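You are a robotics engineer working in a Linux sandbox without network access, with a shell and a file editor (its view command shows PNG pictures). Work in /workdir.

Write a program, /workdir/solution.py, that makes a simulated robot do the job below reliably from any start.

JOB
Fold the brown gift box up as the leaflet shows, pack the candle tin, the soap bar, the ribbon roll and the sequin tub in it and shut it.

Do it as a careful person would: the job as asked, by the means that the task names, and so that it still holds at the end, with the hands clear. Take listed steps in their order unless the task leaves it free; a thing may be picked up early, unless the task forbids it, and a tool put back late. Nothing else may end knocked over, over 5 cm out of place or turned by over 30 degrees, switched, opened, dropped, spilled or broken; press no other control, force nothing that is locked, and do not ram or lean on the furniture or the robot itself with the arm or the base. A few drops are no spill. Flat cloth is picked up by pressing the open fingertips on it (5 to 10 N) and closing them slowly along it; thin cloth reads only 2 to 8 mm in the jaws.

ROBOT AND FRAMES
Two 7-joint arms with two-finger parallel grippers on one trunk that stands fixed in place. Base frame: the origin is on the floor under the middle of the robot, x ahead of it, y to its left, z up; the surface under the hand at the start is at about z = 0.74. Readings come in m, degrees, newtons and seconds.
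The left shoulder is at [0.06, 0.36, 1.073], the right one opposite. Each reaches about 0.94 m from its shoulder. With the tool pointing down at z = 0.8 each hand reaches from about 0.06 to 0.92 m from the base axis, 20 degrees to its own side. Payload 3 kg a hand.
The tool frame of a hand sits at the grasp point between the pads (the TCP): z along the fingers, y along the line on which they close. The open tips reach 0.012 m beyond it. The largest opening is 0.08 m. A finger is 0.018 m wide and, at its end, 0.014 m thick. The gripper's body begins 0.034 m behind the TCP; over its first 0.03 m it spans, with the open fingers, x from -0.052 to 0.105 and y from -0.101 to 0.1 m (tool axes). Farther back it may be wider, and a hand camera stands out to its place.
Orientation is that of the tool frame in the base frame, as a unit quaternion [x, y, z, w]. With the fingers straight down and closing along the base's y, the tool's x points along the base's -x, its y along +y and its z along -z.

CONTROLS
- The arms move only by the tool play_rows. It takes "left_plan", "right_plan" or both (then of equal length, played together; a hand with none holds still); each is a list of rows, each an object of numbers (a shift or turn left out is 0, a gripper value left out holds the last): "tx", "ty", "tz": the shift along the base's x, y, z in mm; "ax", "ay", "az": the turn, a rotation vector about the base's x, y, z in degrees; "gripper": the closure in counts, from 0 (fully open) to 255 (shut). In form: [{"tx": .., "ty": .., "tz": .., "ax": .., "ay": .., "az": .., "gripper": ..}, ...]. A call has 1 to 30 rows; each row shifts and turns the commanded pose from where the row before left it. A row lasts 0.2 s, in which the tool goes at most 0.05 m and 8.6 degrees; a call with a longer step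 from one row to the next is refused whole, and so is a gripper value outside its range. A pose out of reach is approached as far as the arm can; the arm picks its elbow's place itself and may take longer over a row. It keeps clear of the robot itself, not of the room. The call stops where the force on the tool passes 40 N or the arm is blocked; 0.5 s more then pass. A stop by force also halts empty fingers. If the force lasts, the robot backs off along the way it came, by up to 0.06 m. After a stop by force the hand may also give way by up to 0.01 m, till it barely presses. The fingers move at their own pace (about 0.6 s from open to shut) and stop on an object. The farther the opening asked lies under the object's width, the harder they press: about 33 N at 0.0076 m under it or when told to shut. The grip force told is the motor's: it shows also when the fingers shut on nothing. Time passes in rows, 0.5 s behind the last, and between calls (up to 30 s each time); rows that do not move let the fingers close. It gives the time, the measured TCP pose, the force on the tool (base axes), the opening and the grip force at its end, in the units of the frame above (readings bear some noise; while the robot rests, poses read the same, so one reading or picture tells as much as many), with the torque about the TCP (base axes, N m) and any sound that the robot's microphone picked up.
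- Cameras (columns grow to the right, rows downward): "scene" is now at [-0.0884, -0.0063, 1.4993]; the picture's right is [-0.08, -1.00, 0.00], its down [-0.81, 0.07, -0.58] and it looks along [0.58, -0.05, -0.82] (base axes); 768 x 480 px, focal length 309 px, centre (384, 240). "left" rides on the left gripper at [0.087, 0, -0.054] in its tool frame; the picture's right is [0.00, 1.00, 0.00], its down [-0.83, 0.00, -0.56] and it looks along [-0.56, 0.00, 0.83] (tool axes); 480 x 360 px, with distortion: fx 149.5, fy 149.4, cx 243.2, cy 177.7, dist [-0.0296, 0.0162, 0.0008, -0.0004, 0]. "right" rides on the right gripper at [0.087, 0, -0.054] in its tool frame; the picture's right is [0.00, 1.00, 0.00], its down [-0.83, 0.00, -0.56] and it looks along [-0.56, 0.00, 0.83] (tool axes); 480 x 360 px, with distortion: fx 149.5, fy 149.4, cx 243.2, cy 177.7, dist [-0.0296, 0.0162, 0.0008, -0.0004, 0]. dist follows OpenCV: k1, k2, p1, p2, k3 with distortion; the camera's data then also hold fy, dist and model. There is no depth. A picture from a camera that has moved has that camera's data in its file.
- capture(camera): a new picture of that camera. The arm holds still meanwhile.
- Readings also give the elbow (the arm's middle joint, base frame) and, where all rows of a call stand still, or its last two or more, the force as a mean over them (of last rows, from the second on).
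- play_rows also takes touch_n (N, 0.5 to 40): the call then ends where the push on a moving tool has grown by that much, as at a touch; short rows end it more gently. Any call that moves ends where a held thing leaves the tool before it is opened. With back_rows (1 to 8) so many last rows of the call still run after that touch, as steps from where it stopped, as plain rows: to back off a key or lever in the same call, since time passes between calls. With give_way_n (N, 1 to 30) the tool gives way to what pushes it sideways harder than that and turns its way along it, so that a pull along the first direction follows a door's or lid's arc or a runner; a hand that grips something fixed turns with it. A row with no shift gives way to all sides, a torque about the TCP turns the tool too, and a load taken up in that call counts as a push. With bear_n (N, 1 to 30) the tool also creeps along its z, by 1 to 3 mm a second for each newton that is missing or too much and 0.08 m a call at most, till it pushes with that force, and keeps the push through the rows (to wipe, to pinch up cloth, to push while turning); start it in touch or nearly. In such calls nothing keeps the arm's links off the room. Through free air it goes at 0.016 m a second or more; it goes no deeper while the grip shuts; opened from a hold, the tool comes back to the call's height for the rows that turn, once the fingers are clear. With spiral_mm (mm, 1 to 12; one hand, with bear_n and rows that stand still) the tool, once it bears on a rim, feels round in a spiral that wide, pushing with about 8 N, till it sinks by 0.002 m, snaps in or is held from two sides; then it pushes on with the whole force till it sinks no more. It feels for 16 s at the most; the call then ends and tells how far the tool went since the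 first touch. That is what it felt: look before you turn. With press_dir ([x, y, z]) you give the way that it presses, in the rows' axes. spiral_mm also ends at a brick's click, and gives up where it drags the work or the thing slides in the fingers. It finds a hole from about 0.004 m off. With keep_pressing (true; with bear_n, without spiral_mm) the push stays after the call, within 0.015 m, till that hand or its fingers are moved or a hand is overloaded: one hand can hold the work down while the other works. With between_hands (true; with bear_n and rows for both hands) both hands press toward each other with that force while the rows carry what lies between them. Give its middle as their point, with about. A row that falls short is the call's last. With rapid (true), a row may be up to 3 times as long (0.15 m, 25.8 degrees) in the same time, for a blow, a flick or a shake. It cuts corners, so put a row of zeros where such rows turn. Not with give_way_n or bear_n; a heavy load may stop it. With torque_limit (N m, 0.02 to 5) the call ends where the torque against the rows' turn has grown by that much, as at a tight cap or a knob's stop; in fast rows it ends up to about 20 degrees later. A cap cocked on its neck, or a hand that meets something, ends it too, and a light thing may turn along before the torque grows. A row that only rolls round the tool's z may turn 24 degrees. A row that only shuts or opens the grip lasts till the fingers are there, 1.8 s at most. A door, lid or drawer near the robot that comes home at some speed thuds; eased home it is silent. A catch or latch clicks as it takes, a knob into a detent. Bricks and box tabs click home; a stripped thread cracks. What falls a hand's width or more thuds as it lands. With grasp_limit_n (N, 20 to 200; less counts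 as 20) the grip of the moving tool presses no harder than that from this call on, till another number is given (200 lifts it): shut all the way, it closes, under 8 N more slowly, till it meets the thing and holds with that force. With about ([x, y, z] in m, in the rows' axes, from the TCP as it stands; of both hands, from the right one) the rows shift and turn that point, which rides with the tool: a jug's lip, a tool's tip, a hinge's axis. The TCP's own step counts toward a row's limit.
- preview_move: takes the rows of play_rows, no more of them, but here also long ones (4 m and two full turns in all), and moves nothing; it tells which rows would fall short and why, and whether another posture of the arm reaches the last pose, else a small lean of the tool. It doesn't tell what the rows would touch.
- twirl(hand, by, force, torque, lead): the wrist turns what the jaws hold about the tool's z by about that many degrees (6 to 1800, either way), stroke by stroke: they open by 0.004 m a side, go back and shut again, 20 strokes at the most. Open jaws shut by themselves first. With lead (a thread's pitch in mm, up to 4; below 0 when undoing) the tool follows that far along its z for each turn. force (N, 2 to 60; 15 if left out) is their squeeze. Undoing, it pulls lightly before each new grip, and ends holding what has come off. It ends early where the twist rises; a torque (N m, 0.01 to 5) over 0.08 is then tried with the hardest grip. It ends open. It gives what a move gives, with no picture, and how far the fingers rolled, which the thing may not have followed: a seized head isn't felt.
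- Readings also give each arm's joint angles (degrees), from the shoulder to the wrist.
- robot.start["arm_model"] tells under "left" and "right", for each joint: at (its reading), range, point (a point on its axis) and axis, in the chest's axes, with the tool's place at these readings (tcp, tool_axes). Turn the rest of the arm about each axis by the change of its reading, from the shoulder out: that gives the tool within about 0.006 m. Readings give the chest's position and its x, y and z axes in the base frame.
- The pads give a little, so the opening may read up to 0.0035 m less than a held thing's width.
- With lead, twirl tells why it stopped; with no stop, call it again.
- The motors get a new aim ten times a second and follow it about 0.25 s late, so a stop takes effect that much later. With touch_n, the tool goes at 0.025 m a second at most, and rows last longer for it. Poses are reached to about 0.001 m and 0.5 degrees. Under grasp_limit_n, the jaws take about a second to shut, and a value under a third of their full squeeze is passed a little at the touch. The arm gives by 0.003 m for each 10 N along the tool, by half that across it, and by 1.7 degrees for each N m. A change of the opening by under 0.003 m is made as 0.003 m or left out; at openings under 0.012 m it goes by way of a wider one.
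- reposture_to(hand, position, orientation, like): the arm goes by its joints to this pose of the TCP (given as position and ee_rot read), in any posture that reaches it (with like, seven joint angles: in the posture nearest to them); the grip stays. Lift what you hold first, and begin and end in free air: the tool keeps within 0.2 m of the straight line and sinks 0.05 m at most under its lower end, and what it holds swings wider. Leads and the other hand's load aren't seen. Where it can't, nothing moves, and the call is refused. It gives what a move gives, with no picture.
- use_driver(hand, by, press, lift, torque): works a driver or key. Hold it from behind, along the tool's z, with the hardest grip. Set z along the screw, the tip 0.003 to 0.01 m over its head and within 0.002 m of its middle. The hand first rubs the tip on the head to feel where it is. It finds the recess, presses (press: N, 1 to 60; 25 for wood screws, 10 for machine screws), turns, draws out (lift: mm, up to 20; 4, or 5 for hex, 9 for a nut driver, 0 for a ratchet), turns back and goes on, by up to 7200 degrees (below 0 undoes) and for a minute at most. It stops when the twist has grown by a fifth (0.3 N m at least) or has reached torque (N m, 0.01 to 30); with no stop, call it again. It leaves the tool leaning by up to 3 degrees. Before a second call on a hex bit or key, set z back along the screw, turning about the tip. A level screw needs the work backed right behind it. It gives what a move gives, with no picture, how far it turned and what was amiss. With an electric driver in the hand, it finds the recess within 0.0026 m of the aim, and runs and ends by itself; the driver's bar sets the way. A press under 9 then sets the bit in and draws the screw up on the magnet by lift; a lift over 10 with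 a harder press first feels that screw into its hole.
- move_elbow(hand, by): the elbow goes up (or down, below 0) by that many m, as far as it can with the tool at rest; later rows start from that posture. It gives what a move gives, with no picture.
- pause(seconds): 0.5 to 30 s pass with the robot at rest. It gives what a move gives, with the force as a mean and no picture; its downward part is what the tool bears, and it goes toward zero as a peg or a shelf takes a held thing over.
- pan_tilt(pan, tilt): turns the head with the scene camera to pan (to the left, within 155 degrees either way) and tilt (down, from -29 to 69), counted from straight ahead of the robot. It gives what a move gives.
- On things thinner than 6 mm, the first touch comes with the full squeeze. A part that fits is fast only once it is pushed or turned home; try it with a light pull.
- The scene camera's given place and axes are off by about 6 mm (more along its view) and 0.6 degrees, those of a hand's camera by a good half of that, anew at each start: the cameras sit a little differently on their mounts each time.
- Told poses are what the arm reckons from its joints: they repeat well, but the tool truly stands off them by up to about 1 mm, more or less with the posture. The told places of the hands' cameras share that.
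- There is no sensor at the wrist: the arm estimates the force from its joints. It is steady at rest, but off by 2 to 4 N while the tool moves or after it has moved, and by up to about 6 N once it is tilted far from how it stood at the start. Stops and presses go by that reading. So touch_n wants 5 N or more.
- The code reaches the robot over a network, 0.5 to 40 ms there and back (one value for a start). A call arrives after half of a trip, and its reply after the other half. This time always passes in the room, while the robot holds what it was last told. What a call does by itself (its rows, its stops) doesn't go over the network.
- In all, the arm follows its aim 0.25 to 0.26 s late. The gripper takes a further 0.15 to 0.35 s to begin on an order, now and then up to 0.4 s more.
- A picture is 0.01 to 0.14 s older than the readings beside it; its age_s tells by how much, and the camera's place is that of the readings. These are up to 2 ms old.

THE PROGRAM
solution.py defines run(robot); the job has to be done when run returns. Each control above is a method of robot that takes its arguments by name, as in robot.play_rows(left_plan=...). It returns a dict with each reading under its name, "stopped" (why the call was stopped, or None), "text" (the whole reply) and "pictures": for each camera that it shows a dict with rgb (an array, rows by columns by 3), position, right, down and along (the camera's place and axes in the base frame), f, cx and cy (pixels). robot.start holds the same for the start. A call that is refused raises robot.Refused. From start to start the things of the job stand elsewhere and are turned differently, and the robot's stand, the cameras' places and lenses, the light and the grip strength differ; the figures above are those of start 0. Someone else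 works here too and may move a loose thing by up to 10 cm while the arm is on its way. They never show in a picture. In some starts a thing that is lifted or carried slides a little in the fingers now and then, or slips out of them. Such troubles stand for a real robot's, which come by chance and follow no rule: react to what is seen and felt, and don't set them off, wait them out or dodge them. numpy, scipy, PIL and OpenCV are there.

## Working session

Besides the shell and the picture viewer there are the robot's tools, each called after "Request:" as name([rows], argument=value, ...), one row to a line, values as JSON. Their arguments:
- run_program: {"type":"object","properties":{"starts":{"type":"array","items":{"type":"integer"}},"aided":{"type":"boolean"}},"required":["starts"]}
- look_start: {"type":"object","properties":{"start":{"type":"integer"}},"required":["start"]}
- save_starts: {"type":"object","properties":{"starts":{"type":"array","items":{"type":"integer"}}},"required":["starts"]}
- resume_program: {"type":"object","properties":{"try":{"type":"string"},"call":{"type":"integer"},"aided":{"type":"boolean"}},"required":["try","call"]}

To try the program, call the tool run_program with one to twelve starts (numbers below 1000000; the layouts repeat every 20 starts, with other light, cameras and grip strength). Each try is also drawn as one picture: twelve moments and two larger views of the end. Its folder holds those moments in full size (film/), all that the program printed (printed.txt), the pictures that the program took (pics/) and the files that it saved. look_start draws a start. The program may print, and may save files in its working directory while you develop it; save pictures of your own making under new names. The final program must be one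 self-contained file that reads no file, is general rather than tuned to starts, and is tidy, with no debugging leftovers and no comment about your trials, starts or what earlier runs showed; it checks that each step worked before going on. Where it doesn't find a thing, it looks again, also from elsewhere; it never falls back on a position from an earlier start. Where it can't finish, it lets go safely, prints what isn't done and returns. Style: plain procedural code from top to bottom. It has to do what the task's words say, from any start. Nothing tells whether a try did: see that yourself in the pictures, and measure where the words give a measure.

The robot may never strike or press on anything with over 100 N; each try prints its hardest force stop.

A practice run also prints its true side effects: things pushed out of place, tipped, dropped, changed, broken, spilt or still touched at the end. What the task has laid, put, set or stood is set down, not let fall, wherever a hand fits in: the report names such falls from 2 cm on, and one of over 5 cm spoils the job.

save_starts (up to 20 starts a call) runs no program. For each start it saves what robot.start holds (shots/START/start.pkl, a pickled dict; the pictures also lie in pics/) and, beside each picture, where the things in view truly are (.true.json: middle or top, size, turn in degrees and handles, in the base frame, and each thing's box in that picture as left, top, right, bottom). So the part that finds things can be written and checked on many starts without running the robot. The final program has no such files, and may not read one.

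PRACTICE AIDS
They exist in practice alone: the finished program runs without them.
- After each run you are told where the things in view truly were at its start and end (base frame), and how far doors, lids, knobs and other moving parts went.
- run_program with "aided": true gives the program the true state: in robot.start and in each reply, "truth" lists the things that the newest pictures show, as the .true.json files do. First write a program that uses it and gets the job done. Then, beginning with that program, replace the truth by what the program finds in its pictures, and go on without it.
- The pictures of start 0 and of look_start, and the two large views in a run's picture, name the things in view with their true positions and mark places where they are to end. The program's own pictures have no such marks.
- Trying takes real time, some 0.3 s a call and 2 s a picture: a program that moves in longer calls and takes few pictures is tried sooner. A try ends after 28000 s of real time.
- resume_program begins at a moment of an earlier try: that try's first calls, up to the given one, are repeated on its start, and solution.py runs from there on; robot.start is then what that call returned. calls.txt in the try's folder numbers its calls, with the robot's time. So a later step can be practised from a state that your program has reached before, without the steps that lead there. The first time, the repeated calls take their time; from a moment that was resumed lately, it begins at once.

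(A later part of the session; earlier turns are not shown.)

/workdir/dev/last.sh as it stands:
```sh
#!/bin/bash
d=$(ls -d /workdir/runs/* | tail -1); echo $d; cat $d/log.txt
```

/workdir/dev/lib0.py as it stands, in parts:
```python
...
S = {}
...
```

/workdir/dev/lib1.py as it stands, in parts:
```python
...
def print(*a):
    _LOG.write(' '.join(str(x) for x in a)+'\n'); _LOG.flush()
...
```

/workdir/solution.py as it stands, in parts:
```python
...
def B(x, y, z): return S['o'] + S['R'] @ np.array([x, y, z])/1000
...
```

```bash
cd /workdir && dev/last.sh
```

```text
/workdir/runs/011_start8
pressed 9.7 [115.3 -59.9  14.5] [-5.8, -4.0, 17.5] {} [([0.6, -0.7, 1.0], -1.0, 0)]
[0.11, -0.02, 0.06] [-0.    0.03 -1.  ]
pinched 10.8 [114.7 -59.6  14.5] [1.5, -1.3, 14.7] {} [([1.6, -0.7, 1.0], -1.0, 0)]
[0.06, 0.12, 0.1] 0.0736 2.3
roll 0 w 76.0 11.6 [114.2 -59.6  15.2] [5.4, 0.7, 12.8] {'right side': 2.1} [([1.6, -0.7, 1.0], -1.0, 0)]
     [-0.04, 0.46, 0.12] 0.0736 2.6
roll 2 w 76.0 12.3 [113.7 -59.8  16.5] [2.3, 1.3, 11.7] {'right side': 4.2} [([0.6, -0.7, 1.0], -1.0, 0)]
     [0.0, 0.47, 0.01] 0.0733 1.4
roll 5 w 75.8 13.1 [112.1 -59.6  18.5] [1.2, -0.2, 12.4] {'right side': 0.9} [([0.6, -0.7, 1.0], -1.0, 0)]
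     [0.06, 0.51, 0.02] 0.0723 0.1
roll 10 w 75.1 13.8 [110.3 -59.8  22.8] [3.2, -2.7, 8.7] {'right side': 0.9} [([0.6, -0.7, 1.0], -1.0, 0)]
     [0.21, 0.32, 0.15] 0.072 0.0
roll 15 w 73.9 15.0 [106.9 -59.9  26.4] [1.7, -2.8, 10.4] {'right side': 0.9} [([1.6, -0.7, 1.0], -1.0, 0)]
     [0.17, 0.45, 0.17] 0.0682 0.1
roll 20 w 72.3 15.8 [104.2 -60.   30.4] [1.1, -1.5, 9.7] {'right side': 0.9} [([0.6, -0.7, 1.0], -1.0, 0)]
     [0.03, 0.31, 0.16] 0.0682 0.0
roll 25 w 70.3 17.3 [100.3 -59.5  32.8] [-1.0, -3.2, 13.1] {'right side': 0.9} [([0.6, -0.7, 1.0], -1.0, 0)]
     [0.15, 0.29, 0.23] 0.0643 0.0
roll 30 w 67.9 18.7 [ 95.8 -59.8  35.5] [-0.8, -0.9, 8.8] {'right side': 0.9} [([0.6, -0.7, 1.0], -1.0, 0)]
     [0.26, 0.02, 0.21] 0.0621 0.1
roll 35 w 65.1 19.5 [ 92.3 -59.9  38.3] [1.2, -3.8, 11.5] {'right side': 0.9} [([-0.4, -0.7, 1.0], -1.0, 0)]
     [0.2, 0.16, 0.31] 0.0618 0.1
off 21.1 [ 97.2 -59.7 103.6] [0.9, -1.3, -0.5] {'right side': 0.9} [([-5.4, -0.8, 2.0], -1.0, 0)]
```

```bash
cd /workdir && cat > dev/motion.py <<'EOF'
import math

import cv2
import numpy as np
from scipy.spatial.transform import Rotation

TABLE = 740.0
CARD = 2.8
TIP = 12.0
FINGER = 14.0
X, Y, Z = np.eye(3)

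state = {}


class Trouble(Exception):
    """A step cannot be done."""


def unit(v):
    return np.asarray(v, float) / np.linalg.norm(v)


def turn(axis, degrees):
    return Rotation.from_rotvec(unit(axis) * math.radians(degrees)).as_matrix()


def sin(degrees):
    return np.sin(np.radians(degrees))


def cos(degrees):
    return np.cos(np.radians(degrees))


def measured(hand):
    reading = state["reading"]
    return (np.array(reading[hand + "_position"]) * 1000,
            Rotation.from_quat(reading[hand + "_ee_rot"]).as_matrix())


def force(hand):
    return np.array(state["reading"][hand + "_force"])


def rows_for(hand, stops, speed):
    place, axes, gap = state["aim"][hand]
    rows = []
    for new_place, new_axes, gap in stops:
        spin = Rotation.from_matrix(new_axes @ axes.T).as_rotvec(degrees=True)
        count = max(1, math.ceil(max(np.linalg.norm(new_place - place) / (0.2 * speed), np.linalg.norm(spin) / 8)))
        for i in range(1, count + 1):
            part = Rotation.from_rotvec(spin * i / count, degrees=True).as_matrix()
            rows.append((place + (new_place - place) * i / count, part @ axes, gap))
        place, axes = new_place, new_axes
    return rows


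def move_both(robot, ways, speed=200, **options):
    """Lead each hand through its stops (place, axes, opening); tells whether all of them were reached."""
    aims = {hand: rows_for(hand, stops, speed) for hand, stops in ways.items()}
    count = max(len(rows) for rows in aims.values())
    for first in range(0, count, 30):
        plans = {}
        for hand, rows in aims.items():
            plan = plans[hand + "_plan"] = []
            for i in range(first, min(first + 30, count)):
                place, axes, gap = rows[min(i, len(rows) - 1)]
                old_place, old_axes, _ = state["aim"][hand]
                spin = Rotation.from_matrix(axes @ old_axes.T).as_rotvec(degrees=True)
                row = dict(zip(("tx", "ty", "tz", "ax", "ay", "az"), map(float, [*(place - old_place), *spin])))
                plan.append(dict(row, gripper=int(round(255 * (1 - gap / 80)))))
                state["aim"][hand] = (place, axes, gap)
        reading = state["reading"] = robot.play_rows(**plans, **options)
        note(reading)
        if reading["stopped"] or "short" in reading["text"]:
            for hand in ways:
                state["aim"][hand] = (*measured(hand), state["aim"][hand][2])
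            return False
    return True


def move(robot, hand, stops, speed=200, **options):
    return move_both(robot, {hand: stops}, speed, **options)


def at(point, camera, gap, fingers=-Z, across=0.0, side=X, ahead=0.0):
    """A stop, from box coordinates: the fingertips' end lies at point."""
    origin, frame = state["frame"]
    z = unit(fingers)
    x = unit(camera - z * (camera @ z))
    y = np.cross(z, x)
    y = y if y @ side > 0 else -y
    place = origin + frame @ (np.asarray(point, float) - TIP * z - across * y - ahead * x)
    x, z = frame @ x, frame @ z
    return place, np.column_stack([x, np.cross(z, x), z]), gap


def raised(stop, height):
    place, axes, gap = stop
    return np.array([place[0], place[1], max(place[2], TABLE + height)]), axes, gap


def shifted(stop, by):
    return stop[0] + by, stop[1], stop[2]


def over_to(hand, stop, height=90):
    return [raised(state["aim"][hand], height), raised(stop, height), stop]


def leaning(toward, degrees):
    """The fingers' direction when the wrist leans toward a level direction."""
    return -Z * cos(degrees) - toward * sin(degrees)


def hold(robot, hand, stop, sink=8, height=90):
    move(robot, hand, over_to(hand, shifted(stop, 10 * Z), height))
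    move(robot, hand, [shifted(stop, -sink * Z)], speed=25)
    rep('hold', hand)
EOF
cat > dev/dbg.py <<'EOF'

np.set_printoptions(suppress=True, precision=1, linewidth=200)
_LOG = open('log.txt', 'w')
def log(*a):
    _LOG.write(' '.join(str(x) for x in a)+'\n'); _LOG.flush()
SHORT = {'left side':'Ls','right side':'Rs','left front ear':'Lfe','right front ear':'Rfe','left back ear':'Lbe','right back ear':'Rbe','front wall':'fw','wall top':'top','inner wall':'in','back wall':'bw','lid':'lid','lid flap':'flap','left lid wing':'Lw','right lid wing':'Rw'}
def note(r):
    extra = [l for l in r['text'].split('\n') if not l.startswith(('time','left_','right_','chest','head','left joints','right joints','taken'))]
    if extra: log('  !!', extra)
    if 'truth' in r: state['truth'] = r['truth']
def tr():
    return {t['name'].replace('brown gift box', '').strip(): t for t in state.get('truth', [])}
def true_pose():
    T = tr()
    M = {'front wall': (0,-91.8), 'back wall': (0,91.4), 'left side': (-96.5,0), 'right side': (96.5,0)}
    flat = lambda *n: all(k in T and abs(T[k]['now'])<3 for k in n)
    if flat('front wall'): M['wall top'] = (0,-144.9)
    if flat('back wall'): M['lid'] = (0,144.4)
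    if flat('back wall','lid'): M['lid flap'] = (0,317.2); M['left lid wing'] = (-92,231); M['right lid wing'] = (92,231)
    A = [M[k] for k in M if k in T]; B = [T[k]['pivot'][:2] for k in M if k in T]
    if '' in T: A.append((0,0)); B.append(T['']['centre'][:2])
    if len(A) < 2: return None
    A = np.array(A)@[1,1j]; B = np.array(B)@[1,1j]*1000
    w = np.sum((B-B.mean())*np.conj(A-A.mean())); w /= abs(w)
    o = B.mean()-w*A.mean()
    return np.array([o.real, o.imag, np.degrees(np.angle(w))])
def frame_from_truth():
    x, y, yaw = true_pose()
    F = turn(Z, yaw)
    if F[0,0] < 0: F[:,0] *= -1
    state['frame'] = (np.array([x, y, TABLE]), F)
def angles():
    return {SHORT[k]: t['now'] for k, t in tr().items() if 'now' in t}
def rep(tag, h=None):
    r = state['reading']; T = tr()
    s = f"{tag} t={r['time']}"
    o, F = state['frame']
    if h: s += f" {h[0]} {F.T@(measured(h)[0]-o)} F{F.T@force(h)} w={r[h+'_gripper_width']*1000:.1f}"
    s += ' ' + ' '.join(f'{k}={v:.0f}' for k, v in sorted(angles().items()) if abs(v) > 1.5)
    if '' in T: s += f" | box {F.T@(np.array(T['']['centre'])*1000-o)} {T['']['yaw']:.0f} {T['']['tilt']}"
    log(s)
def snap(robot, *cams):
    for c in cams or ('scene',): note(robot.capture(camera=c))
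def begin(robot):
    state['reading'] = robot.start
    if 'left_position' not in robot.start: state['reading'] = robot.pause(seconds=0.5)
    note(state['reading'])
    state['aim'] = {h: (*measured(h), min(80, state['reading'][h+'_gripper_width']*1000)) for h in ('left','right')}
EOF
cat > dev/fold.py <<'EOF'

def crease(robot, hand, hinge, out, length, camera, lean, by_pad, final=165):
    """Lift a flat flap by its edge and bend it over, so far that it springs back to upright."""
    hinge = np.array([*hinge, 0.0])
    fingers = leaning(camera, lean) - (0.045 * out if by_pad else 0)
    gap, across = (80, 40) if by_pad else (0, -FINGER)

    def corner(reach, height):
        return at(hinge + reach * out + height * Z, camera, gap, fingers, across, out, 9 if lean else 0)

    move(robot, hand, over_to(hand, corner(length + 5, 12)))
    move(robot, hand, [corner(length + 5, -0.5), corner(length - 4.5, -0.5)], speed=20); rep('edge', hand)
    move(robot, hand, [corner(length * cos(a) - 4.5, length * sin(a) - 0.5) for a in range(4, 37, 4)], speed=25); rep('lifted', hand)
    move(robot, hand, [corner(length + 4, length * sin(36)), corner(length + 4, 2)], speed=60); rep('rest', hand)
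    way = [corner(length * cos(a) + CARD / 2 * sin(a), length * sin(a) - np.interp(a, (15, 50, 90), (12, 8, 12))) for a in range(15, 91, 15)]
    way += [corner((length - 13) * cos(a) + CARD / 2 * sin(a), (length - 13) * sin(a) + CARD / 2 * (1 - cos(a))) for a in np.linspace(105, final, 5)]
    move(robot, hand, way, speed=40); rep('bent', hand)
    move(robot, hand, way[-2:-6:-1] + [corner(6, length - 10), corner(6, 78)], speed=80); rep('done', hand)


def fold_ear(robot, hand, sx, sy, final=160):
    hinge = np.array([sx * 97.5, sy * 88.0, 33.0])
    out, along = sx * X, sy * Y
    camera = along

    def push(a):
        ray = along * cos(a) - out * sin(a)
        normal = out * cos(a) + along * sin(a)
        return at(hinge + 40 * ray + normal * (CARD / 2 + FINGER * abs(normal[0]) + 9 * abs(normal[1])), camera, 0)

    move(robot, hand, over_to(hand, push(-25)))
    move(robot, hand, [push(a) for a in np.linspace(0, 90, 7)], speed=60); rep('ear 90', hand)
    move(robot, hand, [push(a) for a in np.linspace(105, final, 5)], speed=60); rep('ear bent', hand)
    move(robot, hand, [push(130), push(100), raised(push(85), 90)], speed=100); rep('ear done', hand)
EOF
cat dev/motion.py dev/dbg.py dev/fold.py > solution.py; cat >> solution.py <<'EOF'
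def run(robot):
    begin(robot); frame_from_truth()
    F, L = 'right', 'left'
    move_both(robot, {F: [at((0,-300,200), -Y, 80)], L: [at((0,400,200), Y, 80)]})
    snap(robot); frame_from_truth()
    hold(robot, L, at((0, 172, CARD), Y, 80, leaning(Y, 20), ahead=9))
    for sx in (1, -1):
        frame_from_truth()
        crease(robot, F, (sx*96.5, 68), sx*X, 53.5, -Y, 10, True)
    for sx in (1, -1):
        frame_from_truth()
        fold_ear(robot, F, sx, -1)
    move(robot, F, over_to(F, at((0,-200,120), -Y, 80)))
    snap(robot, F)
EOF
```

```text
(no output)
```

Request:
run_program(starts=[8], aided=true)

```text
start 8: the program ran to its end; ended at 53 s after 27 calls; force stops 0; side effects: fair box lid is still touched; picture: runs/012_start8/film.png
truly, at the start (base frame, m): brown gift box middle [0.542, -0.087, 0.741], turned -1.0 degrees; candle tin middle [0.615, -0.406, 0.753], turned -20.0 degrees; brown gift box inside top [0.542, -0.085, 0.743], turned -1.0 degrees; soap bar middle [0.544, -0.508, 0.752], turned -123.0 degrees; ribbon roll middle [0.587, 0.372, 0.75], turned 12.0 degrees; sequin tub middle [0.688, 0.34, 0.752], turned -95.0 degrees; brown gift box lid flap middle [0.548, 0.253, 0.741], turned to 0.0 degrees (shut 90.0, open 0.0); brown gift box lid middle [0.546, 0.144, 0.741], turned to 0.0 degrees (shut 90.0, open 0.0); brown gift box inner wall middle [0.54, -0.264, 0.741], turned to -0.0 degrees (shut 90.0, open 0.0); brown gift box left lid wing middle [0.433, 0.15, 0.741], turned to 0.0 degrees (shut 90.0, open 0.0); brown gift box wall top middle [0.54, -0.235, 0.741], turned to -0.0 degrees (shut 90.0, open 0.0); brown gift box front wall middle [0.541, -0.205, 0.741], turned to -0.0 degrees (shut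 90.0, open 0.0); brown gift box right lid wing middle [0.659, 0.146, 0.741], turned to 0.0 degrees (shut 90.0, open 0.0); brown gift box back wall middle [0.544, 0.031, 0.741], turned to -0.0 degrees (shut 90.0, open 0.0); brown gift box left front ear middle [0.418, -0.202, 0.741], turned to -0.0 degrees (shut 90.0, open 0.0); brown gift box right front ear middle [0.664, -0.206, 0.741], turned to -0.0 degrees (shut 90.0, open 0.0)
truly, at the end (base frame, m): brown gift box middle [0.539, -0.088, 0.742], turned -2.0 degrees; candle tin middle [0.615, -0.406, 0.753], turned -20.0 degrees; brown gift box inside top [0.539, -0.086, 0.743], turned -2.0 degrees; soap bar middle [0.544, -0.508, 0.752], turned -123.0 degrees; ribbon roll middle [0.587, 0.372, 0.75], turned 12.0 degrees; sequin tub middle [0.688, 0.34, 0.752], turned -95.0 degrees; brown gift box back wall middle [0.543, 0.03, 0.742], turned to -0.4 degrees (shut 90.0, open 0.0); brown gift box lid middle [0.546, 0.143, 0.741], turned to 0.3 degrees (shut 90.0, open 0.0); brown gift box right lid wing middle [0.659, 0.143, 0.742], turned to 0.1 degrees (shut 90.0, open 0.0); brown gift box right back ear middle [0.666, 0.026, 0.744], turned to -0.0 degrees (shut 90.0, open 0.0); brown gift box inner wall middle [0.534, -0.265, 0.742], turned to -0.0 degrees (shut 90.0, open 0.0); brown gift box left lid wing middle [0.434, 0.15, 0.742], turned to 0.1 degrees (shut 90.0, open 0.0); brown gift box left back ear middle [0.42, 0.034, 0.742], turned to -0.0 degrees (shut 90.0, open 0.0); brown gift box wall top middle [0.535, -0.236, 0.742], turned to -0.0 degrees (shut 90.0, open 0.0); brown gift box front wall middle [0.536, -0.206, 0.742], turned to 0.0 degrees (shut 90.0, open 0.0); brown gift box lid flap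 middle [0.55, 0.252, 0.741], turned to 0.0 degrees (shut 90.0, open 0.0)
truly, parts that move: brown gift box lid flap turns from 90 (shut) to 0 (open) degrees: 0 at the start, 0 to 0 on the way, 0 at the end; brown gift box lid turns from 90 (shut) to 0 (open) degrees: 0 at the start, 0 to 0.4 on the way, 0.3 at the end; brown gift box inner wall turns from 90 (shut) to 0 (open) degrees: -0 at the start, -0 to -0 on the way, -0 at the end; brown gift box left lid wing turns from 90 (shut) to 0 (open) degrees: 0 at the start, 0 to 0.1 on the way, 0.1 at the end; brown gift box wall top turns from 90 (shut) to 0 (open) degrees: -0 at the start, -0 to -0 on the way, -0 at the end; brown gift box front wall turns from 90 (shut) to 0 (open) degrees: -0 at the start, -0 to -0 on the way, 0 at the end; brown gift box right lid wing turns from 90 (shut) to 0 (open) degrees: 0 at the start, 0 to 0.1 on the way, 0.1 at the end; brown gift box back wall turns from 90 (shut) to 0 (open) degrees: -0 at the start, -0.5 to -0 on the way, -0.4 at the end
```

```bash
cd /workdir && dev/last.sh
```

```text
/workdir/runs/012_start8
hold t=6.8 l [  0.8 166.8  16.4] F[-7.7  1.7 18.5] w=79.7  | box [ 0.6 -0.6  2. ] -1 0
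edge t=12.6 r [109.   74.3  16.4] F[8.5 1.1 1.8] w=80.0  | box [-0.5 -0.4  2. ] -1 0
lifted t=14.9 r [94.9 74.4 46. ] F[ 0.8 -1.4  0.3] w=80.0 Rs=5 | box [-3.5 -1.5  2. ] -2 0
rest t=16.4 r [114.2  75.   17.8] F[-0.8 -0.3  1.5] w=80.0 Rs=5 | box [-3.5 -1.5  2. ] -2 0
bent t=21.2 r [17.6 74.8 28.6] F[0.3 0.  1.1] w=80.0 Rs=5 | box [-3.5 -1.5  2. ] -2 0
done t=23.3 r [62.3 74.7 93.2] F[ 0.5 -0.3 -1.4] w=80.0 Rs=5 | box [-3.5 -1.5  2. ] -2 0
  !! ['right hand out of reach, approached as far as the arm can: row 4 (row 4: the arm would meet the other arm; short by 0.009 m and 0.0 degrees)']
  !! ['right hand out of reach, approached as far as the arm can: row 2 (row 2: the arm would meet the other arm; short by 0.003 m and 0.0 degrees)']
edge t=26.3 r [-37.6  75.7  87.8] F[ 1.4 -0.4  0.1] w=80.0 Rs=5 | box [-0.1 -0.4  2. ] -2 0
  !! ['right hand out of reach, approached as far as the arm can: row 1 (row 1: the arm would meet the other arm; short by 0.005 m and 0.0 degrees)']
lifted t=27.1 r [-37.5  75.7  87.8] F[ 1.3 -0.5  0. ] w=80.0 Rs=5 | box [-0.1 -0.4  2. ] -2 0
  !! ['right hand out of reach, approached as far as the arm can: row 1 (row 1: the arm would meet the other arm; short by 0.011 m and 0.0 degrees)']
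rest t=27.8 r [-37.6  75.7  87.8] F[ 1.3 -0.5  0.1] w=80.0 Rs=5 | box [-0.1 -0.4  2. ] -2 0
  !! ['right hand out of reach, approached as far as the arm can: row 1 (row 1: the arm would meet the other arm; short by 0.008 m and 0.0 degrees)']
bent t=28.5 r [-37.6  75.7  87.8] F[ 1.1 -0.4  0.1] w=80.0 Rs=5 | box [-0.1 -0.4  2. ] -2 0
  !! ['right hand out of reach, approached as far as the arm can: row 10 (row 10: the arm would meet the other arm; short by 0.011 m and 0.0 degrees)']
done t=31.2 r [-63.2  75.   69.1] F[-0.2 -0.3  0.8] w=80.0 Rs=5 | box [-0.1 -0.4  2. ] -2 0
  !! ['right hand out of reach, approached as far as the arm can: row 1 (row 1: the arm would meet the other arm; short by 0.021 m and 0.0 degrees)']
ear 90 t=39.5 r [ 57.4 -99.5  46.3] F[ 0.  -0.9 -0.1] w=0.0 Rs=5 | box [-0.4 -0.4  2. ] -2 0
ear bent t=41.0 r [ 66.7 -57.5  46.3] F[-0.6 -1.9  0.3] w=0.0 Rs=5 | box [-0.4 -0.4  2. ] -2 0
ear done t=42.8 r [  58.6 -105.    90.7] F[-0.  -1.7 -1.9] w=0.0  | box [-0.4 -0.4  2. ] -2 0
ear 90 t=47.6 r [-58.2 -99.6  45.6] F[-0.7 -1.3  0.8] w=0.0  | box [-0.1 -0.6  2. ] -2 0
ear bent t=49.3 r [-67.7 -58.   46. ] F[ 0.4 -0.8 -0.2] w=0.0  | box [-0.1 -0.6  2. ] -2 0
ear done t=51.2 r [ -59.3 -104.8   90.8] F[ 0.2 -1.  -0.9] w=0.0  | box [-0.1 -0.6  2. ] -2 0
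```

```bash
cd /workdir && python3 -c "
import mujoco; print(mujoco.__version__)
"; for m in numba trimesh skimage sklearn pyflakes pycodestyle; do python3 -c "import $m" 2>/dev/null && echo have $m; done; python3 -c "
from PIL import Image
import glob
fs=sorted(glob.glob('runs/012_start8/film/*')); print(fs, Image.open(fs[0]).size)
W=Image.new('RGB',(1600,600))
for i,k in enumerate((3,6)):
    im=Image.open(fs[k]); w,h=im.size
    W.paste(im.crop((w*0.25,h*0.05,w*0.75,h*0.65)).resize((800,600),Image.LANCZOS),(800*i,0))
W.save('pics/a.png')"
```

```text
3.10.0
['runs/012_start8/film/00_0s.png', 'runs/012_start8/film/01_3s.png', 'runs/012_start8/film/02_11s.png', 'runs/012_start8/film/03_11s.png', 'runs/012_start8/film/04_16s.png', 'runs/012_start8/film/05_23s.png', 'runs/012_start8/film/06_29s.png', 'runs/012_start8/film/07_39s.png', 'runs/012_start8/film/08_45s.png', 'runs/012_start8/film/09_45s.png', 'runs/012_start8/film/10_51s.png', 'runs/012_start8/film/11_53s.png'] (640, 400)
```

View /workdir/pics/a.png

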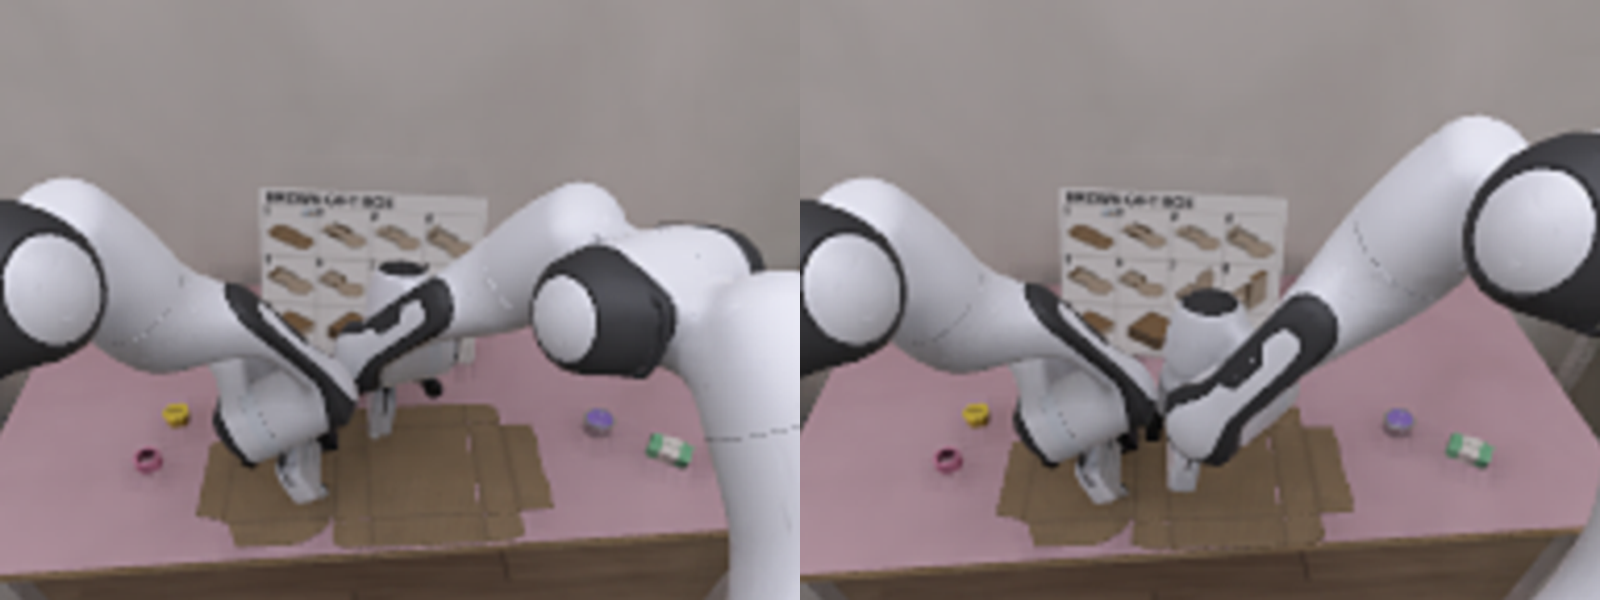

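```bash
cd /workdir && python3 - <<'EOF'
s=open('dev/dbg.py').read()
s=s.replace("def note(r):\n","""import pickle
_REC = open('rec.pkl', 'wb')
def note(r):
    if 'left_position' in r and 'aim' in state:
        pickle.dump(dict({k: v for k, v in r.items() if k != 'pictures'}, aim=dict(state['aim']), frame=state.get('frame')), _REC); _REC.flush()
""")
open('dev/dbg.py','w').write(s)
EOF
cat dev/motion.py dev/dbg.py > solution.py; cat >> solution.py <<'EOF'
def run(robot):
    begin(robot)
    state['frame'] = (np.array([0,0,TABLE]), np.eye(3))
    rng = np.random.default_rng(1)
    for k in range(40):
        x = rng.uniform(380, 680); y = rng.uniform(-100, 200); dx = rng.uniform(-170, 170)
        cams = [(Y,-Y),(Y,-Y),(-X,-X),(-X,-Y)][k%4]
        lL, lR = rng.uniform(0, 25, 2)
        zL, zR = rng.uniform(70, 110, 2)
        sl = at((x-dx/2, y+150, zL), cams[0], 80, leaning(Y,lL)); sr = at((x+dx/2, y-200, zR), cams[1], 80, leaning(-Y,lR))
        move_both(robot, {'left':[sl], 'right':[sr]})
        for d in (200, 230, 260, 290, 320, 350):
            t = robot.preview_move(right_plan=[dict(ty=d/10)]*10)['text']
            if 'short' in t: break
        log(k, d, t[:150])
        pickle.dump(dict(preview=t, d=d), _REC)
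EOF
cat > dev/kin.py <<'EOF'
import numpy as np, pickle
from scipy.spatial.transform import Rotation
DH = [(0,333,0),(0,0,-90),(0,316,90),(82.5,0,90),(-82.5,384,-90),(0,0,90),(88,0,90)]
LIM = np.radians([[-164,164],[-99,99],[-164,164],[6,174],[-164,164],[-33,179],[-209,119]])
SG = np.array([1,1,1,-1,1,-1,1]); OFF = np.radians([0,0,0,0,0,180,45])
MIR = np.diag([1.,-1,1])
def frames(q):
    T = np.eye(4); T[:3,3] = (60,-360,740); out = []
    for (a,d,al),t in zip(DH, SG*q+OFF):
        ca,sa = np.cos(np.radians(al)),np.sin(np.radians(al)); c,s = np.cos(t),np.sin(t)
        T = T@np.array([[c,-s,0,a],[s*ca,c*ca,-sa,-sa*d],[s*sa,c*sa,ca,ca*d],[0,0,0,1]]); out.append(T)
    E = np.eye(4); E[:3,:3] = Rotation.from_euler('z',135,degrees=True).as_matrix(); E[2,3] = 207
    out.append(T@E); return out
def toR(h, p, R):
    return (p, R) if h=='right' else (MIR@p, MIR@R@MIR)
def fk(h, q):
    T = frames(q)[-1]; return toR(h, T[:3,3], T[:3,:3])
def jac(Ts):
    p = Ts[-1][:3,3]
    return np.array([[*np.cross(T[:3,2], p-T[:3,3])/1000, *T[:3,2]] for T in Ts[:7]]).T
def load(path):
    out = []
    with open(path,'rb') as f:
        while True:
            try: out.append(pickle.load(f))
            except Exception: return out
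EOF
```

```text
(no output)
```

Request:
run_program(starts=[14], aided=true)

```text
start 14: the program ran to its end; ended at 113 s after 219 calls; force stops 0; side effects: none; picture: runs/013_start14/film.png
truly, at the start (base frame, m): brown gift box middle [0.644, 0.04, 0.741], turned 28.0 degrees; candle tin middle [0.842, -0.303, 0.753], turned -137.0 degrees; brown gift box inside top [0.643, 0.042, 0.743], turned 28.0 degrees; soap bar middle [0.64, -0.457, 0.752], turned -13.0 degrees; ribbon roll middle [0.597, 0.483, 0.75], turned -75.0 degrees; sequin tub middle [0.722, 0.418, 0.752], turned -93.0 degrees; brown gift box left front ear middle [0.591, -0.121, 0.741], turned to -0.0 degrees (shut 90.0, open 0.0); brown gift box left lid wing middle [0.433, 0.194, 0.741], turned to 0.0 degrees (shut 90.0, open 0.0); brown gift box lid middle [0.534, 0.244, 0.741], turned to 0.0 degrees (shut 90.0, open 0.0); brown gift box lid flap middle [0.482, 0.339, 0.741], turned to 0.0 degrees (shut 90.0, open 0.0); brown gift box left side middle [0.535, -0.018, 0.741], turned to 0.0 degrees (shut 90.0, open 0.0); brown gift box left back ear middle [0.479, 0.085, 0.741], turned to 0.0 degrees (shut 90.0, open 0.0); brown gift box back wall middle [0.587, 0.145, 0.741], turned to -0.0 degrees (shut 90.0, open 0.0); brown gift box right lid wing middle [0.631, 0.301, 0.741], turned to 0.0 degrees (shut 90.0, open 0.0); brown gift box front wall middle [0.7, -0.064, 0.741], turned to -0.0 degrees (shut 90.0, open 0.0); brown gift box wall top middle [0.714, -0.09, 0.741], turned to -0.0 degrees (shut 90.0, open 0.0)
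truly, at the end (base frame, m): brown gift box middle [0.644, 0.04, 0.741], turned 28.0 degrees; candle tin middle [0.842, -0.303, 0.753], turned -137.0 degrees; brown gift box inside top [0.643, 0.042, 0.743], turned 28.0 degrees; soap bar middle [0.64, -0.457, 0.752], turned -13.0 degrees; ribbon roll middle [0.597, 0.483, 0.75], turned -75.0 degrees; sequin tub middle [0.722, 0.418, 0.752], turned -93.0 degrees; brown gift box right back ear middle [0.696, 0.202, 0.741], turned to 0.0 degrees (shut 90.0, open 0.0); brown gift box left front ear middle [0.591, -0.121, 0.741], turned to -0.0 degrees (shut 90.0, open 0.0); brown gift box right side middle [0.752, 0.099, 0.741], turned to 0.0 degrees (shut 90.0, open 0.0); brown gift box back wall middle [0.587, 0.145, 0.741], turned to -0.0 degrees (shut 90.0, open 0.0); brown gift box right lid wing middle [0.631, 0.301, 0.741], turned to 0.0 degrees (shut 90.0, open 0.0); brown gift box left side middle [0.535, -0.018, 0.741], turned to 0.0 degrees (shut 90.0, open 0.0); brown gift box wall top middle [0.714, -0.09, 0.741], turned to -0.0 degrees (shut 90.0, open 0.0); brown gift box inner wall middle [0.728, -0.116, 0.741], turned to -0.0 degrees (shut 90.0, open 0.0); brown gift box front wall middle [0.7, -0.064, 0.741], turned to -0.0 degrees (shut 90.0, open 0.0); brown gift box lid middle [0.534, 0.244, 0.741], turned to 0.0 degrees (shut 90.0, open 0.0)
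truly, parts that move: brown gift box left front ear turns from 90 (shut) to 0 (open) degrees: -0 at the start, -0 to -0 on the way, -0 at the end; brown gift box left lid wing turns from 90 (shut) to 0 (open) degrees: 0 at the start, 0 to 0 on the way, 0 at the end; brown gift box lid turns from 90 (shut) to 0 (open) degrees: 0 at the start, 0 to 0 on the way, 0 at the end; brown gift box lid flap turns from 90 (shut) to 0 (open) degrees: 0 at the start, 0 to 0 on the way, 0 at the end; brown gift box left side turns from 90 (shut) to 0 (open) degrees: 0 at the start, 0 to 0 on the way, 0 at the end; brown gift box left back ear turns from 90 (shut) to 0 (open) degrees: 0 at the start, 0 to 0 on the way, 0 at the end; brown gift box back wall turns from 90 (shut) to 0 (open) degrees: -0 at the start, -0 to -0 on the way, -0 at the end; brown gift box right lid wing turns from 90 (shut) to 0 (open) degrees: 0 at the start, 0 to 0 on the way, 0 at the end
```

```bash
cd /workdir && dev/last.sh | cut -c1-140 | sed 's/right hand would fall short//' | head -30; cd dev; python3 -c "
from kin import *
import glob
np.set_printoptions(suppress=True,precision=1,linewidth=200)
R=load(sorted(glob.glob('../runs/*'))[-1]+'/rec.pkl')
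for r in [r for r in R if 'aim' in r][:16]:
    s=''
    for h in ('left','right'):
        q=np.radians(r[h+'_joint angles']); p,M=fk(h,q)
        s+=f\"{np.degrees(q)} {p-np.array(r[h+'_position'])*1000} {np.degrees(Rotation.from_matrix(M@r['aim'][h][1].T).magnitude()):.1f} \"
    print(s)
"
```

```text
/workdir/runs/013_start14
0 350 : row 10 (row 10: the arm would meet the other arm; short by 0.019 m and 0.0 degrees; no clear posture reac
1 350 every row is in reach
2 260 : row 9, 10 (row 9: the arm would meet the other arm; short by 0.007 m and 0.0 degrees; no clear posture re
3 350 every row is in reach
4 320 : row 10 (row 10: the arm would meet the other arm; short by 0.032 m and 0.0 degrees; no clear posture reac
5 290 : row 10 (row 10: the arm would meet the other arm; short by 0.029 m and 0.0 degrees; no clear posture reac
6 350 : row 10 (row 10: the arm would meet the other arm; short by 0.023 m and 0.0 degrees; no clear posture reac
7 290 : row 10 (row 10: the arm would meet the other arm; short by 0.01 m and 0.0 degrees; no clear posture reach
8 230 : row 9, 10 (row 9: the arm is stretched; short by 0.008 m and 0.0 degrees; no clear posture reaches the la
9 260 : row 10 (row 10: the arm would meet the other arm; short by 0.022 m and 0.0 degrees; no clear posture reac
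10 350 every row is in reach
11 200 : row 9, 10 (row 9: the arm is stretched; short by 0.003 m and 0.0 degrees; no clear posture reaches the l
12 350 : row 10 (row 10: the arm would meet the other arm; short by 0.012 m and 0.0 degrees; no clear posture rea
13 290 : row 10 (row 10: the arm would meet the other arm; short by 0.017 m and 0.0 degrees; no clear posture rea
14 350 : row 10 (row 10: the arm would meet the other arm; short by 0.012 m and 0.0 degrees; no clear posture rea
15 320 : row 10 (row 10: the arm would meet the other arm; short by 0.008 m and 0.0 degrees; no clear posture rea
16 320 : row 10 (row 10: the arm would meet the other arm; short by 0.011 m and 0.0 degrees; no clear posture rea
17 350 : row 10 (row 10: the arm would meet the other arm; short by 0.035 m and 0.0 degrees; no clear posture rea
18 260 : row 10 (row 10: the arm would meet the other arm; short by 0.014 m and 0.0 degrees; no clear posture rea
19 320 : row 10 (row 10: the arm would meet the other arm; short by 0.011 m and 0.0 degrees; no clear posture rea
20 290 : row 9, 10 (row 9: the arm would meet the other arm; short by 0.004 m and 0.0 degrees; no clear posture r
21 320 : row 10 (row 10: the arm would meet the other arm; short by 0.012 m and 0.0 degrees; no clear posture rea
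22 230 : row 10 (row 10: the arm would meet the other arm; short by 0.006 m and 0.0 degrees; no clear posture rea
23 260 : row 10 (row 10: the arm would meet the other arm; short by 0.017 m and 0.0 degrees; no clear posture rea
24 350 : row 10 (row 10: the arm would meet the other arm; short by 0.035 m and 0.0 degrees; no clear posture rea
25 320 : row 10 (row 10: the arm would meet the other arm; short by 0.019 m and 0.0 degrees; no clear posture rea
26 350 every row is in reach
27 320 : row 10 (row 10: the arm would meet the other arm; short by 0.031 m and 0.0 degrees; no clear posture rea
28 260 : row 10 (row 10: the arm would meet the other arm; short by 0.01 m and 0.0 degrees; no clear posture reac
[   2.5   22.1   -4.6  127.    42.    39.9 -126.6] [-0.4 -0.2 -0.5] 0.1 [ 22.4  18.2  16.1 133.7   3.3  23.8 -55.3] [ 0.4 -0.9 -0.1] 0.3 
[  13.5   21.8   -0.3  129.    38.7   30.5 -110.4] [ 0.2 -0.5  0.5] 0.3 [  3.9   5.1  28.4 154.2  33.3  16.8 -89.6] [-0.8 -0.3 -0.4] 0.2 
[ 38.6  18.5 -17.5 136.8  35.7  25.8 -10.3] [0.2 0.1 0. ] 0.2 [ 11.8   1.8  17.7 157.9  12.1  18.1  18.2] [-0.2 -0.3 -0.5] 0.3 
[ 33.4  -0.4  -6.8 161.1  69.9  22.6 -39.5] [ 0.2 -0.2  0. ] 0.3 [-14.8  23.5  33.9 135.7  13.4  19.9 -86.4] [ 0.1 -0.4 -0.3] 0.3 
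[ 19.6  -2.7 -17.1 162.5   6.6  20.2 -94. ] [-0.6  0.2 -0.6] 0.4 [  7.5  18.   33.4 142.2  10.9  12.9 -61.3] [ 0.5 -0.3 -0. ] 0.4 
[ 31.1  34.6  -6.4 105.2  23.5  37.5 -82.5] [-0.1 -0.2  0.4] 0.2 [ -4.8  27.4  11.8 115.7  -6.1  37.5 -79.6] [-0.1  0.5 -0.3] 0.2 
[ 47.3  14.4 -19.  139.4  38.6  25.6  -5.8] [ 0.2 -0.   0.1] 0.1 [  6.5  26.2   5.8 123.4  20.5  29.8  -6.3] [0.  0.  0.2] 0.3 
[ 40.2  23.6 -27.6 130.8  31.1  30.5 -12.8] [0.7 0.5 0.3] 0.3 [ -4.5  41.6  26.7 105.1   3.   31.  -77.5] [ 0.6 -0.7  0.3] 0.5 
[  13.    20.9   -8.   132.8   31.5   29.2 -112.7] [-0.4  0.  -0.3] 0.3 [ 11.6  44.6  16.5  89.1  -7.2  45.  -61.8] [-0.  -0.5 -0.1] 0.1 
[ 18.5  24.  -13.4 121.6  18.6  36.  -99.1] [-0.2  0.3 -0. ] 0.2 [  2.8  25.2  26.9 125.3   6.6  24.9 -68.9] [ 0.2 -0.1  0. ] 0.4 
[ 43.2   1.7  -8.2 165.2  51.1  11.  -15. ] [-0.1 -0.2 -0. ] 0.4 [  7.9  12.1  16.5 144.3  30.   20.4  -3.7] [ 0.1 -0.4  0.1] 0.3 
[ 25.7  20.2 -21.8 129.   41.4  37.9 -29. ] [0.1 0.1 0.4] 0.3 [ 10.6  49.4  17.1  83.4 -10.   46.9 -61.7] [-0.6  0.7 -0.5] 0.3 
[ 37.8  27.6  -8.6 119.4  14.   32.  -71.9] [0.  0.1 0.1] 0.4 [-14.5  32.9  21.  110.5  -3.2  37.9 -84.1] [-0.   0.7 -0.3] 0.1 
[ 28.3  17.5  -5.2 138.8  20.6  22.5 -85.9] [-0.1 -0.3  0. ] 0.3 [-10.2  -5.8  48.1 166.5  49.   16.2 -98.9] [ 0.8 -0.2  0.3] 0.5 
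[ 32.7   5.8 -19.4 152.3  33.1  23.  -17. ] [ 0.  -0.   0.1] 0.3 [ -0.5  20.   29.4 135.4  29.8  19.7  -0.8] [-0.2 -0.3 -0. ] 0.2 
[ 25.6  17.9 -11.7 136.3  58.   33.2 -36.8] [-0.1 -0.1  0. ] 0.2 [ -3.9  13.2  31.2 151.6  -5.5  14.6 -58.5] [-0.2 -0.1 -0.3] 0.3 
```

```bash
cd /workdir/dev && cat >> kin.py <<'EOF'
def ik(h, q, p, R, pull=0.0, Q0=np.radians([0,0,0,90,0,73,-45]), iters=6):
    p, R = toR(h, p, R); q = q.copy()
    for i in range(iters):
        Ts = frames(q); J = jac(Ts)
        e = np.r_[(p-Ts[-1][:3,3])/1000, Rotation.from_matrix(R@Ts[-1][:3,:3].T).as_rotvec()]
        if i and np.abs(e).max() < 1e-4: break
        P = J.T@np.linalg.inv(J@J.T+1e-4*np.eye(6))
        dq = P@e
        if i == 0: dq += (np.eye(7)-P@J)@(Q0-q)*pull
        q = np.clip(q+dq, LIM[:,0], LIM[:,1])
    return q, np.linalg.norm(e[:3])*1000
def seg(a,b,r,n): return [(*(np.array(a)+(np.array(b)-np.array(a))*t), r) for t in np.linspace(0,1,n)]
SPH = {
 2: seg((0,0,-200),(0,0,-60),58,4)+seg((82,0,0),(82,55,0),56,2),
 3: seg((0,0,0),(0,0,55),56,2)+seg((-82,70,0),(-82,120,0),56,2),
 4: seg((0,0,-260),(0,10,-200),55,3)+seg((0,45,-160),(0,88,-70),36,4)+seg((0,85,-30),(0,75,5),45,2),
 5: seg((0,0,5),(45,0,5),48,2)+seg((88,-10,0),(88,40,0),44,3),
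 7: seg((0,0,-170),(0,0,-125),44,3)+seg((0,-78,-58),(0,78,-58),23,8)+seg((0,-78,-82),(0,78,-82),24,8),
}
SPH = {k: np.array(v,float) for k,v in SPH.items()}
def spheres(h, q):
    Ts = frames(q); P = np.vstack([S[:,:3]@Ts[k][:3,:3].T+Ts[k][:3,3] for k,S in SPH.items()])
    return (P if h=='right' else P@MIR)
RAD = np.concatenate([S[:,3] for S in SPH.values()]); NAME = [f'{k+1}.{i}' for k,S in SPH.items() for i in range(len(S))]
def clearance(ql, qr):
    A, B = spheres('left', ql), spheres('right', qr)
    D = np.linalg.norm(A[:,None]-B[None],axis=2)-RAD[:,None]-RAD[None]
    i, j = np.unravel_index(D.argmin(), D.shape)
    return D[i,j], NAME[i], NAME[j]
EOF
python3 -c "
from kin import *
import re
np.set_printoptions(suppress=True,precision=1,linewidth=200)
R=load('../runs/013_start14/rec.pkl')
A=[r for r in R if 'aim' in r]
def sweep(h,q,a,b,pull):
    rv=Rotation.from_matrix(b[1]@a[1].T).as_rotvec(); n=int(max(np.linalg.norm(b[0]-a[0])/40,np.degrees(np.linalg.norm(rv))/8))+1
    for i in range(1,n+1): q,e=ik(h,q,a[0]+(b[0]-a[0])*i/n,Rotation.from_rotvec(rv*i/n).as_matrix()@a[1],pull)
    return q
for pull in (0,0.01,0.03,0.1):
    E=[]
    for a,b in zip(A,A[1:]):
        for h in ('left','right'):
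            q=sweep(h,np.radians(a[h+'_joint angles']),a['aim'][h],b['aim'][h],pull); E.append(np.degrees(q)-b[h+'_joint angles'])
    print(pull,np.mean(E,0),np.median(np.abs(E),0))
print([r['left_joint angles'][2] for r in A[::3]],[r['right_joint angles'][2] for r in A[::3]])
out=[]
for a,b in zip(R,R[1:]):
    if 'preview' in b and 'other arm' in b['preview']:
        m=re.search(r'\(row (\d+):.*?short by ([\d.]+)',b['preview']); d=b['d']*int(m[1])/10-1000*float(m[2])
        p,M,_=a['aim']['right']; q=sweep('right',np.radians(a['right_joint angles']),(p,M),(p+[0,d,0],M),0)
        c=clearance(np.radians(a['left_joint angles']),q); out.append(f'{c[0]:.0f}:{c[1]}/{c[2]}')
print(out)
"
```

```text
0 [  1.9 -23.9 -55.3 -30.9 -43.   40.6  23. ] [138.9  81.2 127.8  53.1 148.   60.  132.1]
0.01 [ -3.2 -11.7  -3.4 -31.4 -41.3  63.1   1.3] [125.   71.5 101.6  42.2 153.4  84.3 119.6]
0.03 [-33.6 -19.8 -32.2 -26.6 -38.5  55.9  32.4] [141.6  81.5 129.4  46.  152.5  78.5 138.5]
0.1 [ -1.4  -3.3  -4.1 -21.7 -35.2  52.1  -0.2] [125.6  68.1 114.2  38.6 139.3  62.5 122.7]
[-4.6, -6.8, -19.0, -13.4, -8.6, -11.7, -17.3, -3.1, -13.4, -26.2, -14.0, 12.2, -3.8, -2.9] [16.1, 33.9, 5.8, 26.9, 21.0, 31.2, 28.2, 34.1, 37.2, 37.5, 24.2, 46.9, 31.7, 44.0]
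['209:3.0/6.4', '544:5.7/3.0', '192:3.5/8.3', '519:3.5/3.0', '443:3.5/6.4', '534:3.5/6.4', '486:3.5/4.0', '191:5.7/3.5', '252:5.8/3.5', '571:5.7/3.0', '380:3.0/4.1', '608:5.7/3.0', '232:5.7/8.2', '448:5.6/6.0', '-21:3.2/6.4', '528:5.7/3.0', '650:3.0/3.0', '645:5.7/3.0', '460:5.7/4.1', '-6:5.8/5.7', '454:3.5/3.5', '546:3.5/6.4', '327:5.7/6.4', '256:5.8/8.2', '452:8.10/5.2', '262:5.7/5.7', '347:5.7/3.3', '-43:8.10/8.16', '400:5.7/3.3', '434:3.0/6.4', '394:5.7/8.7', '344:5.8/3.5']
```

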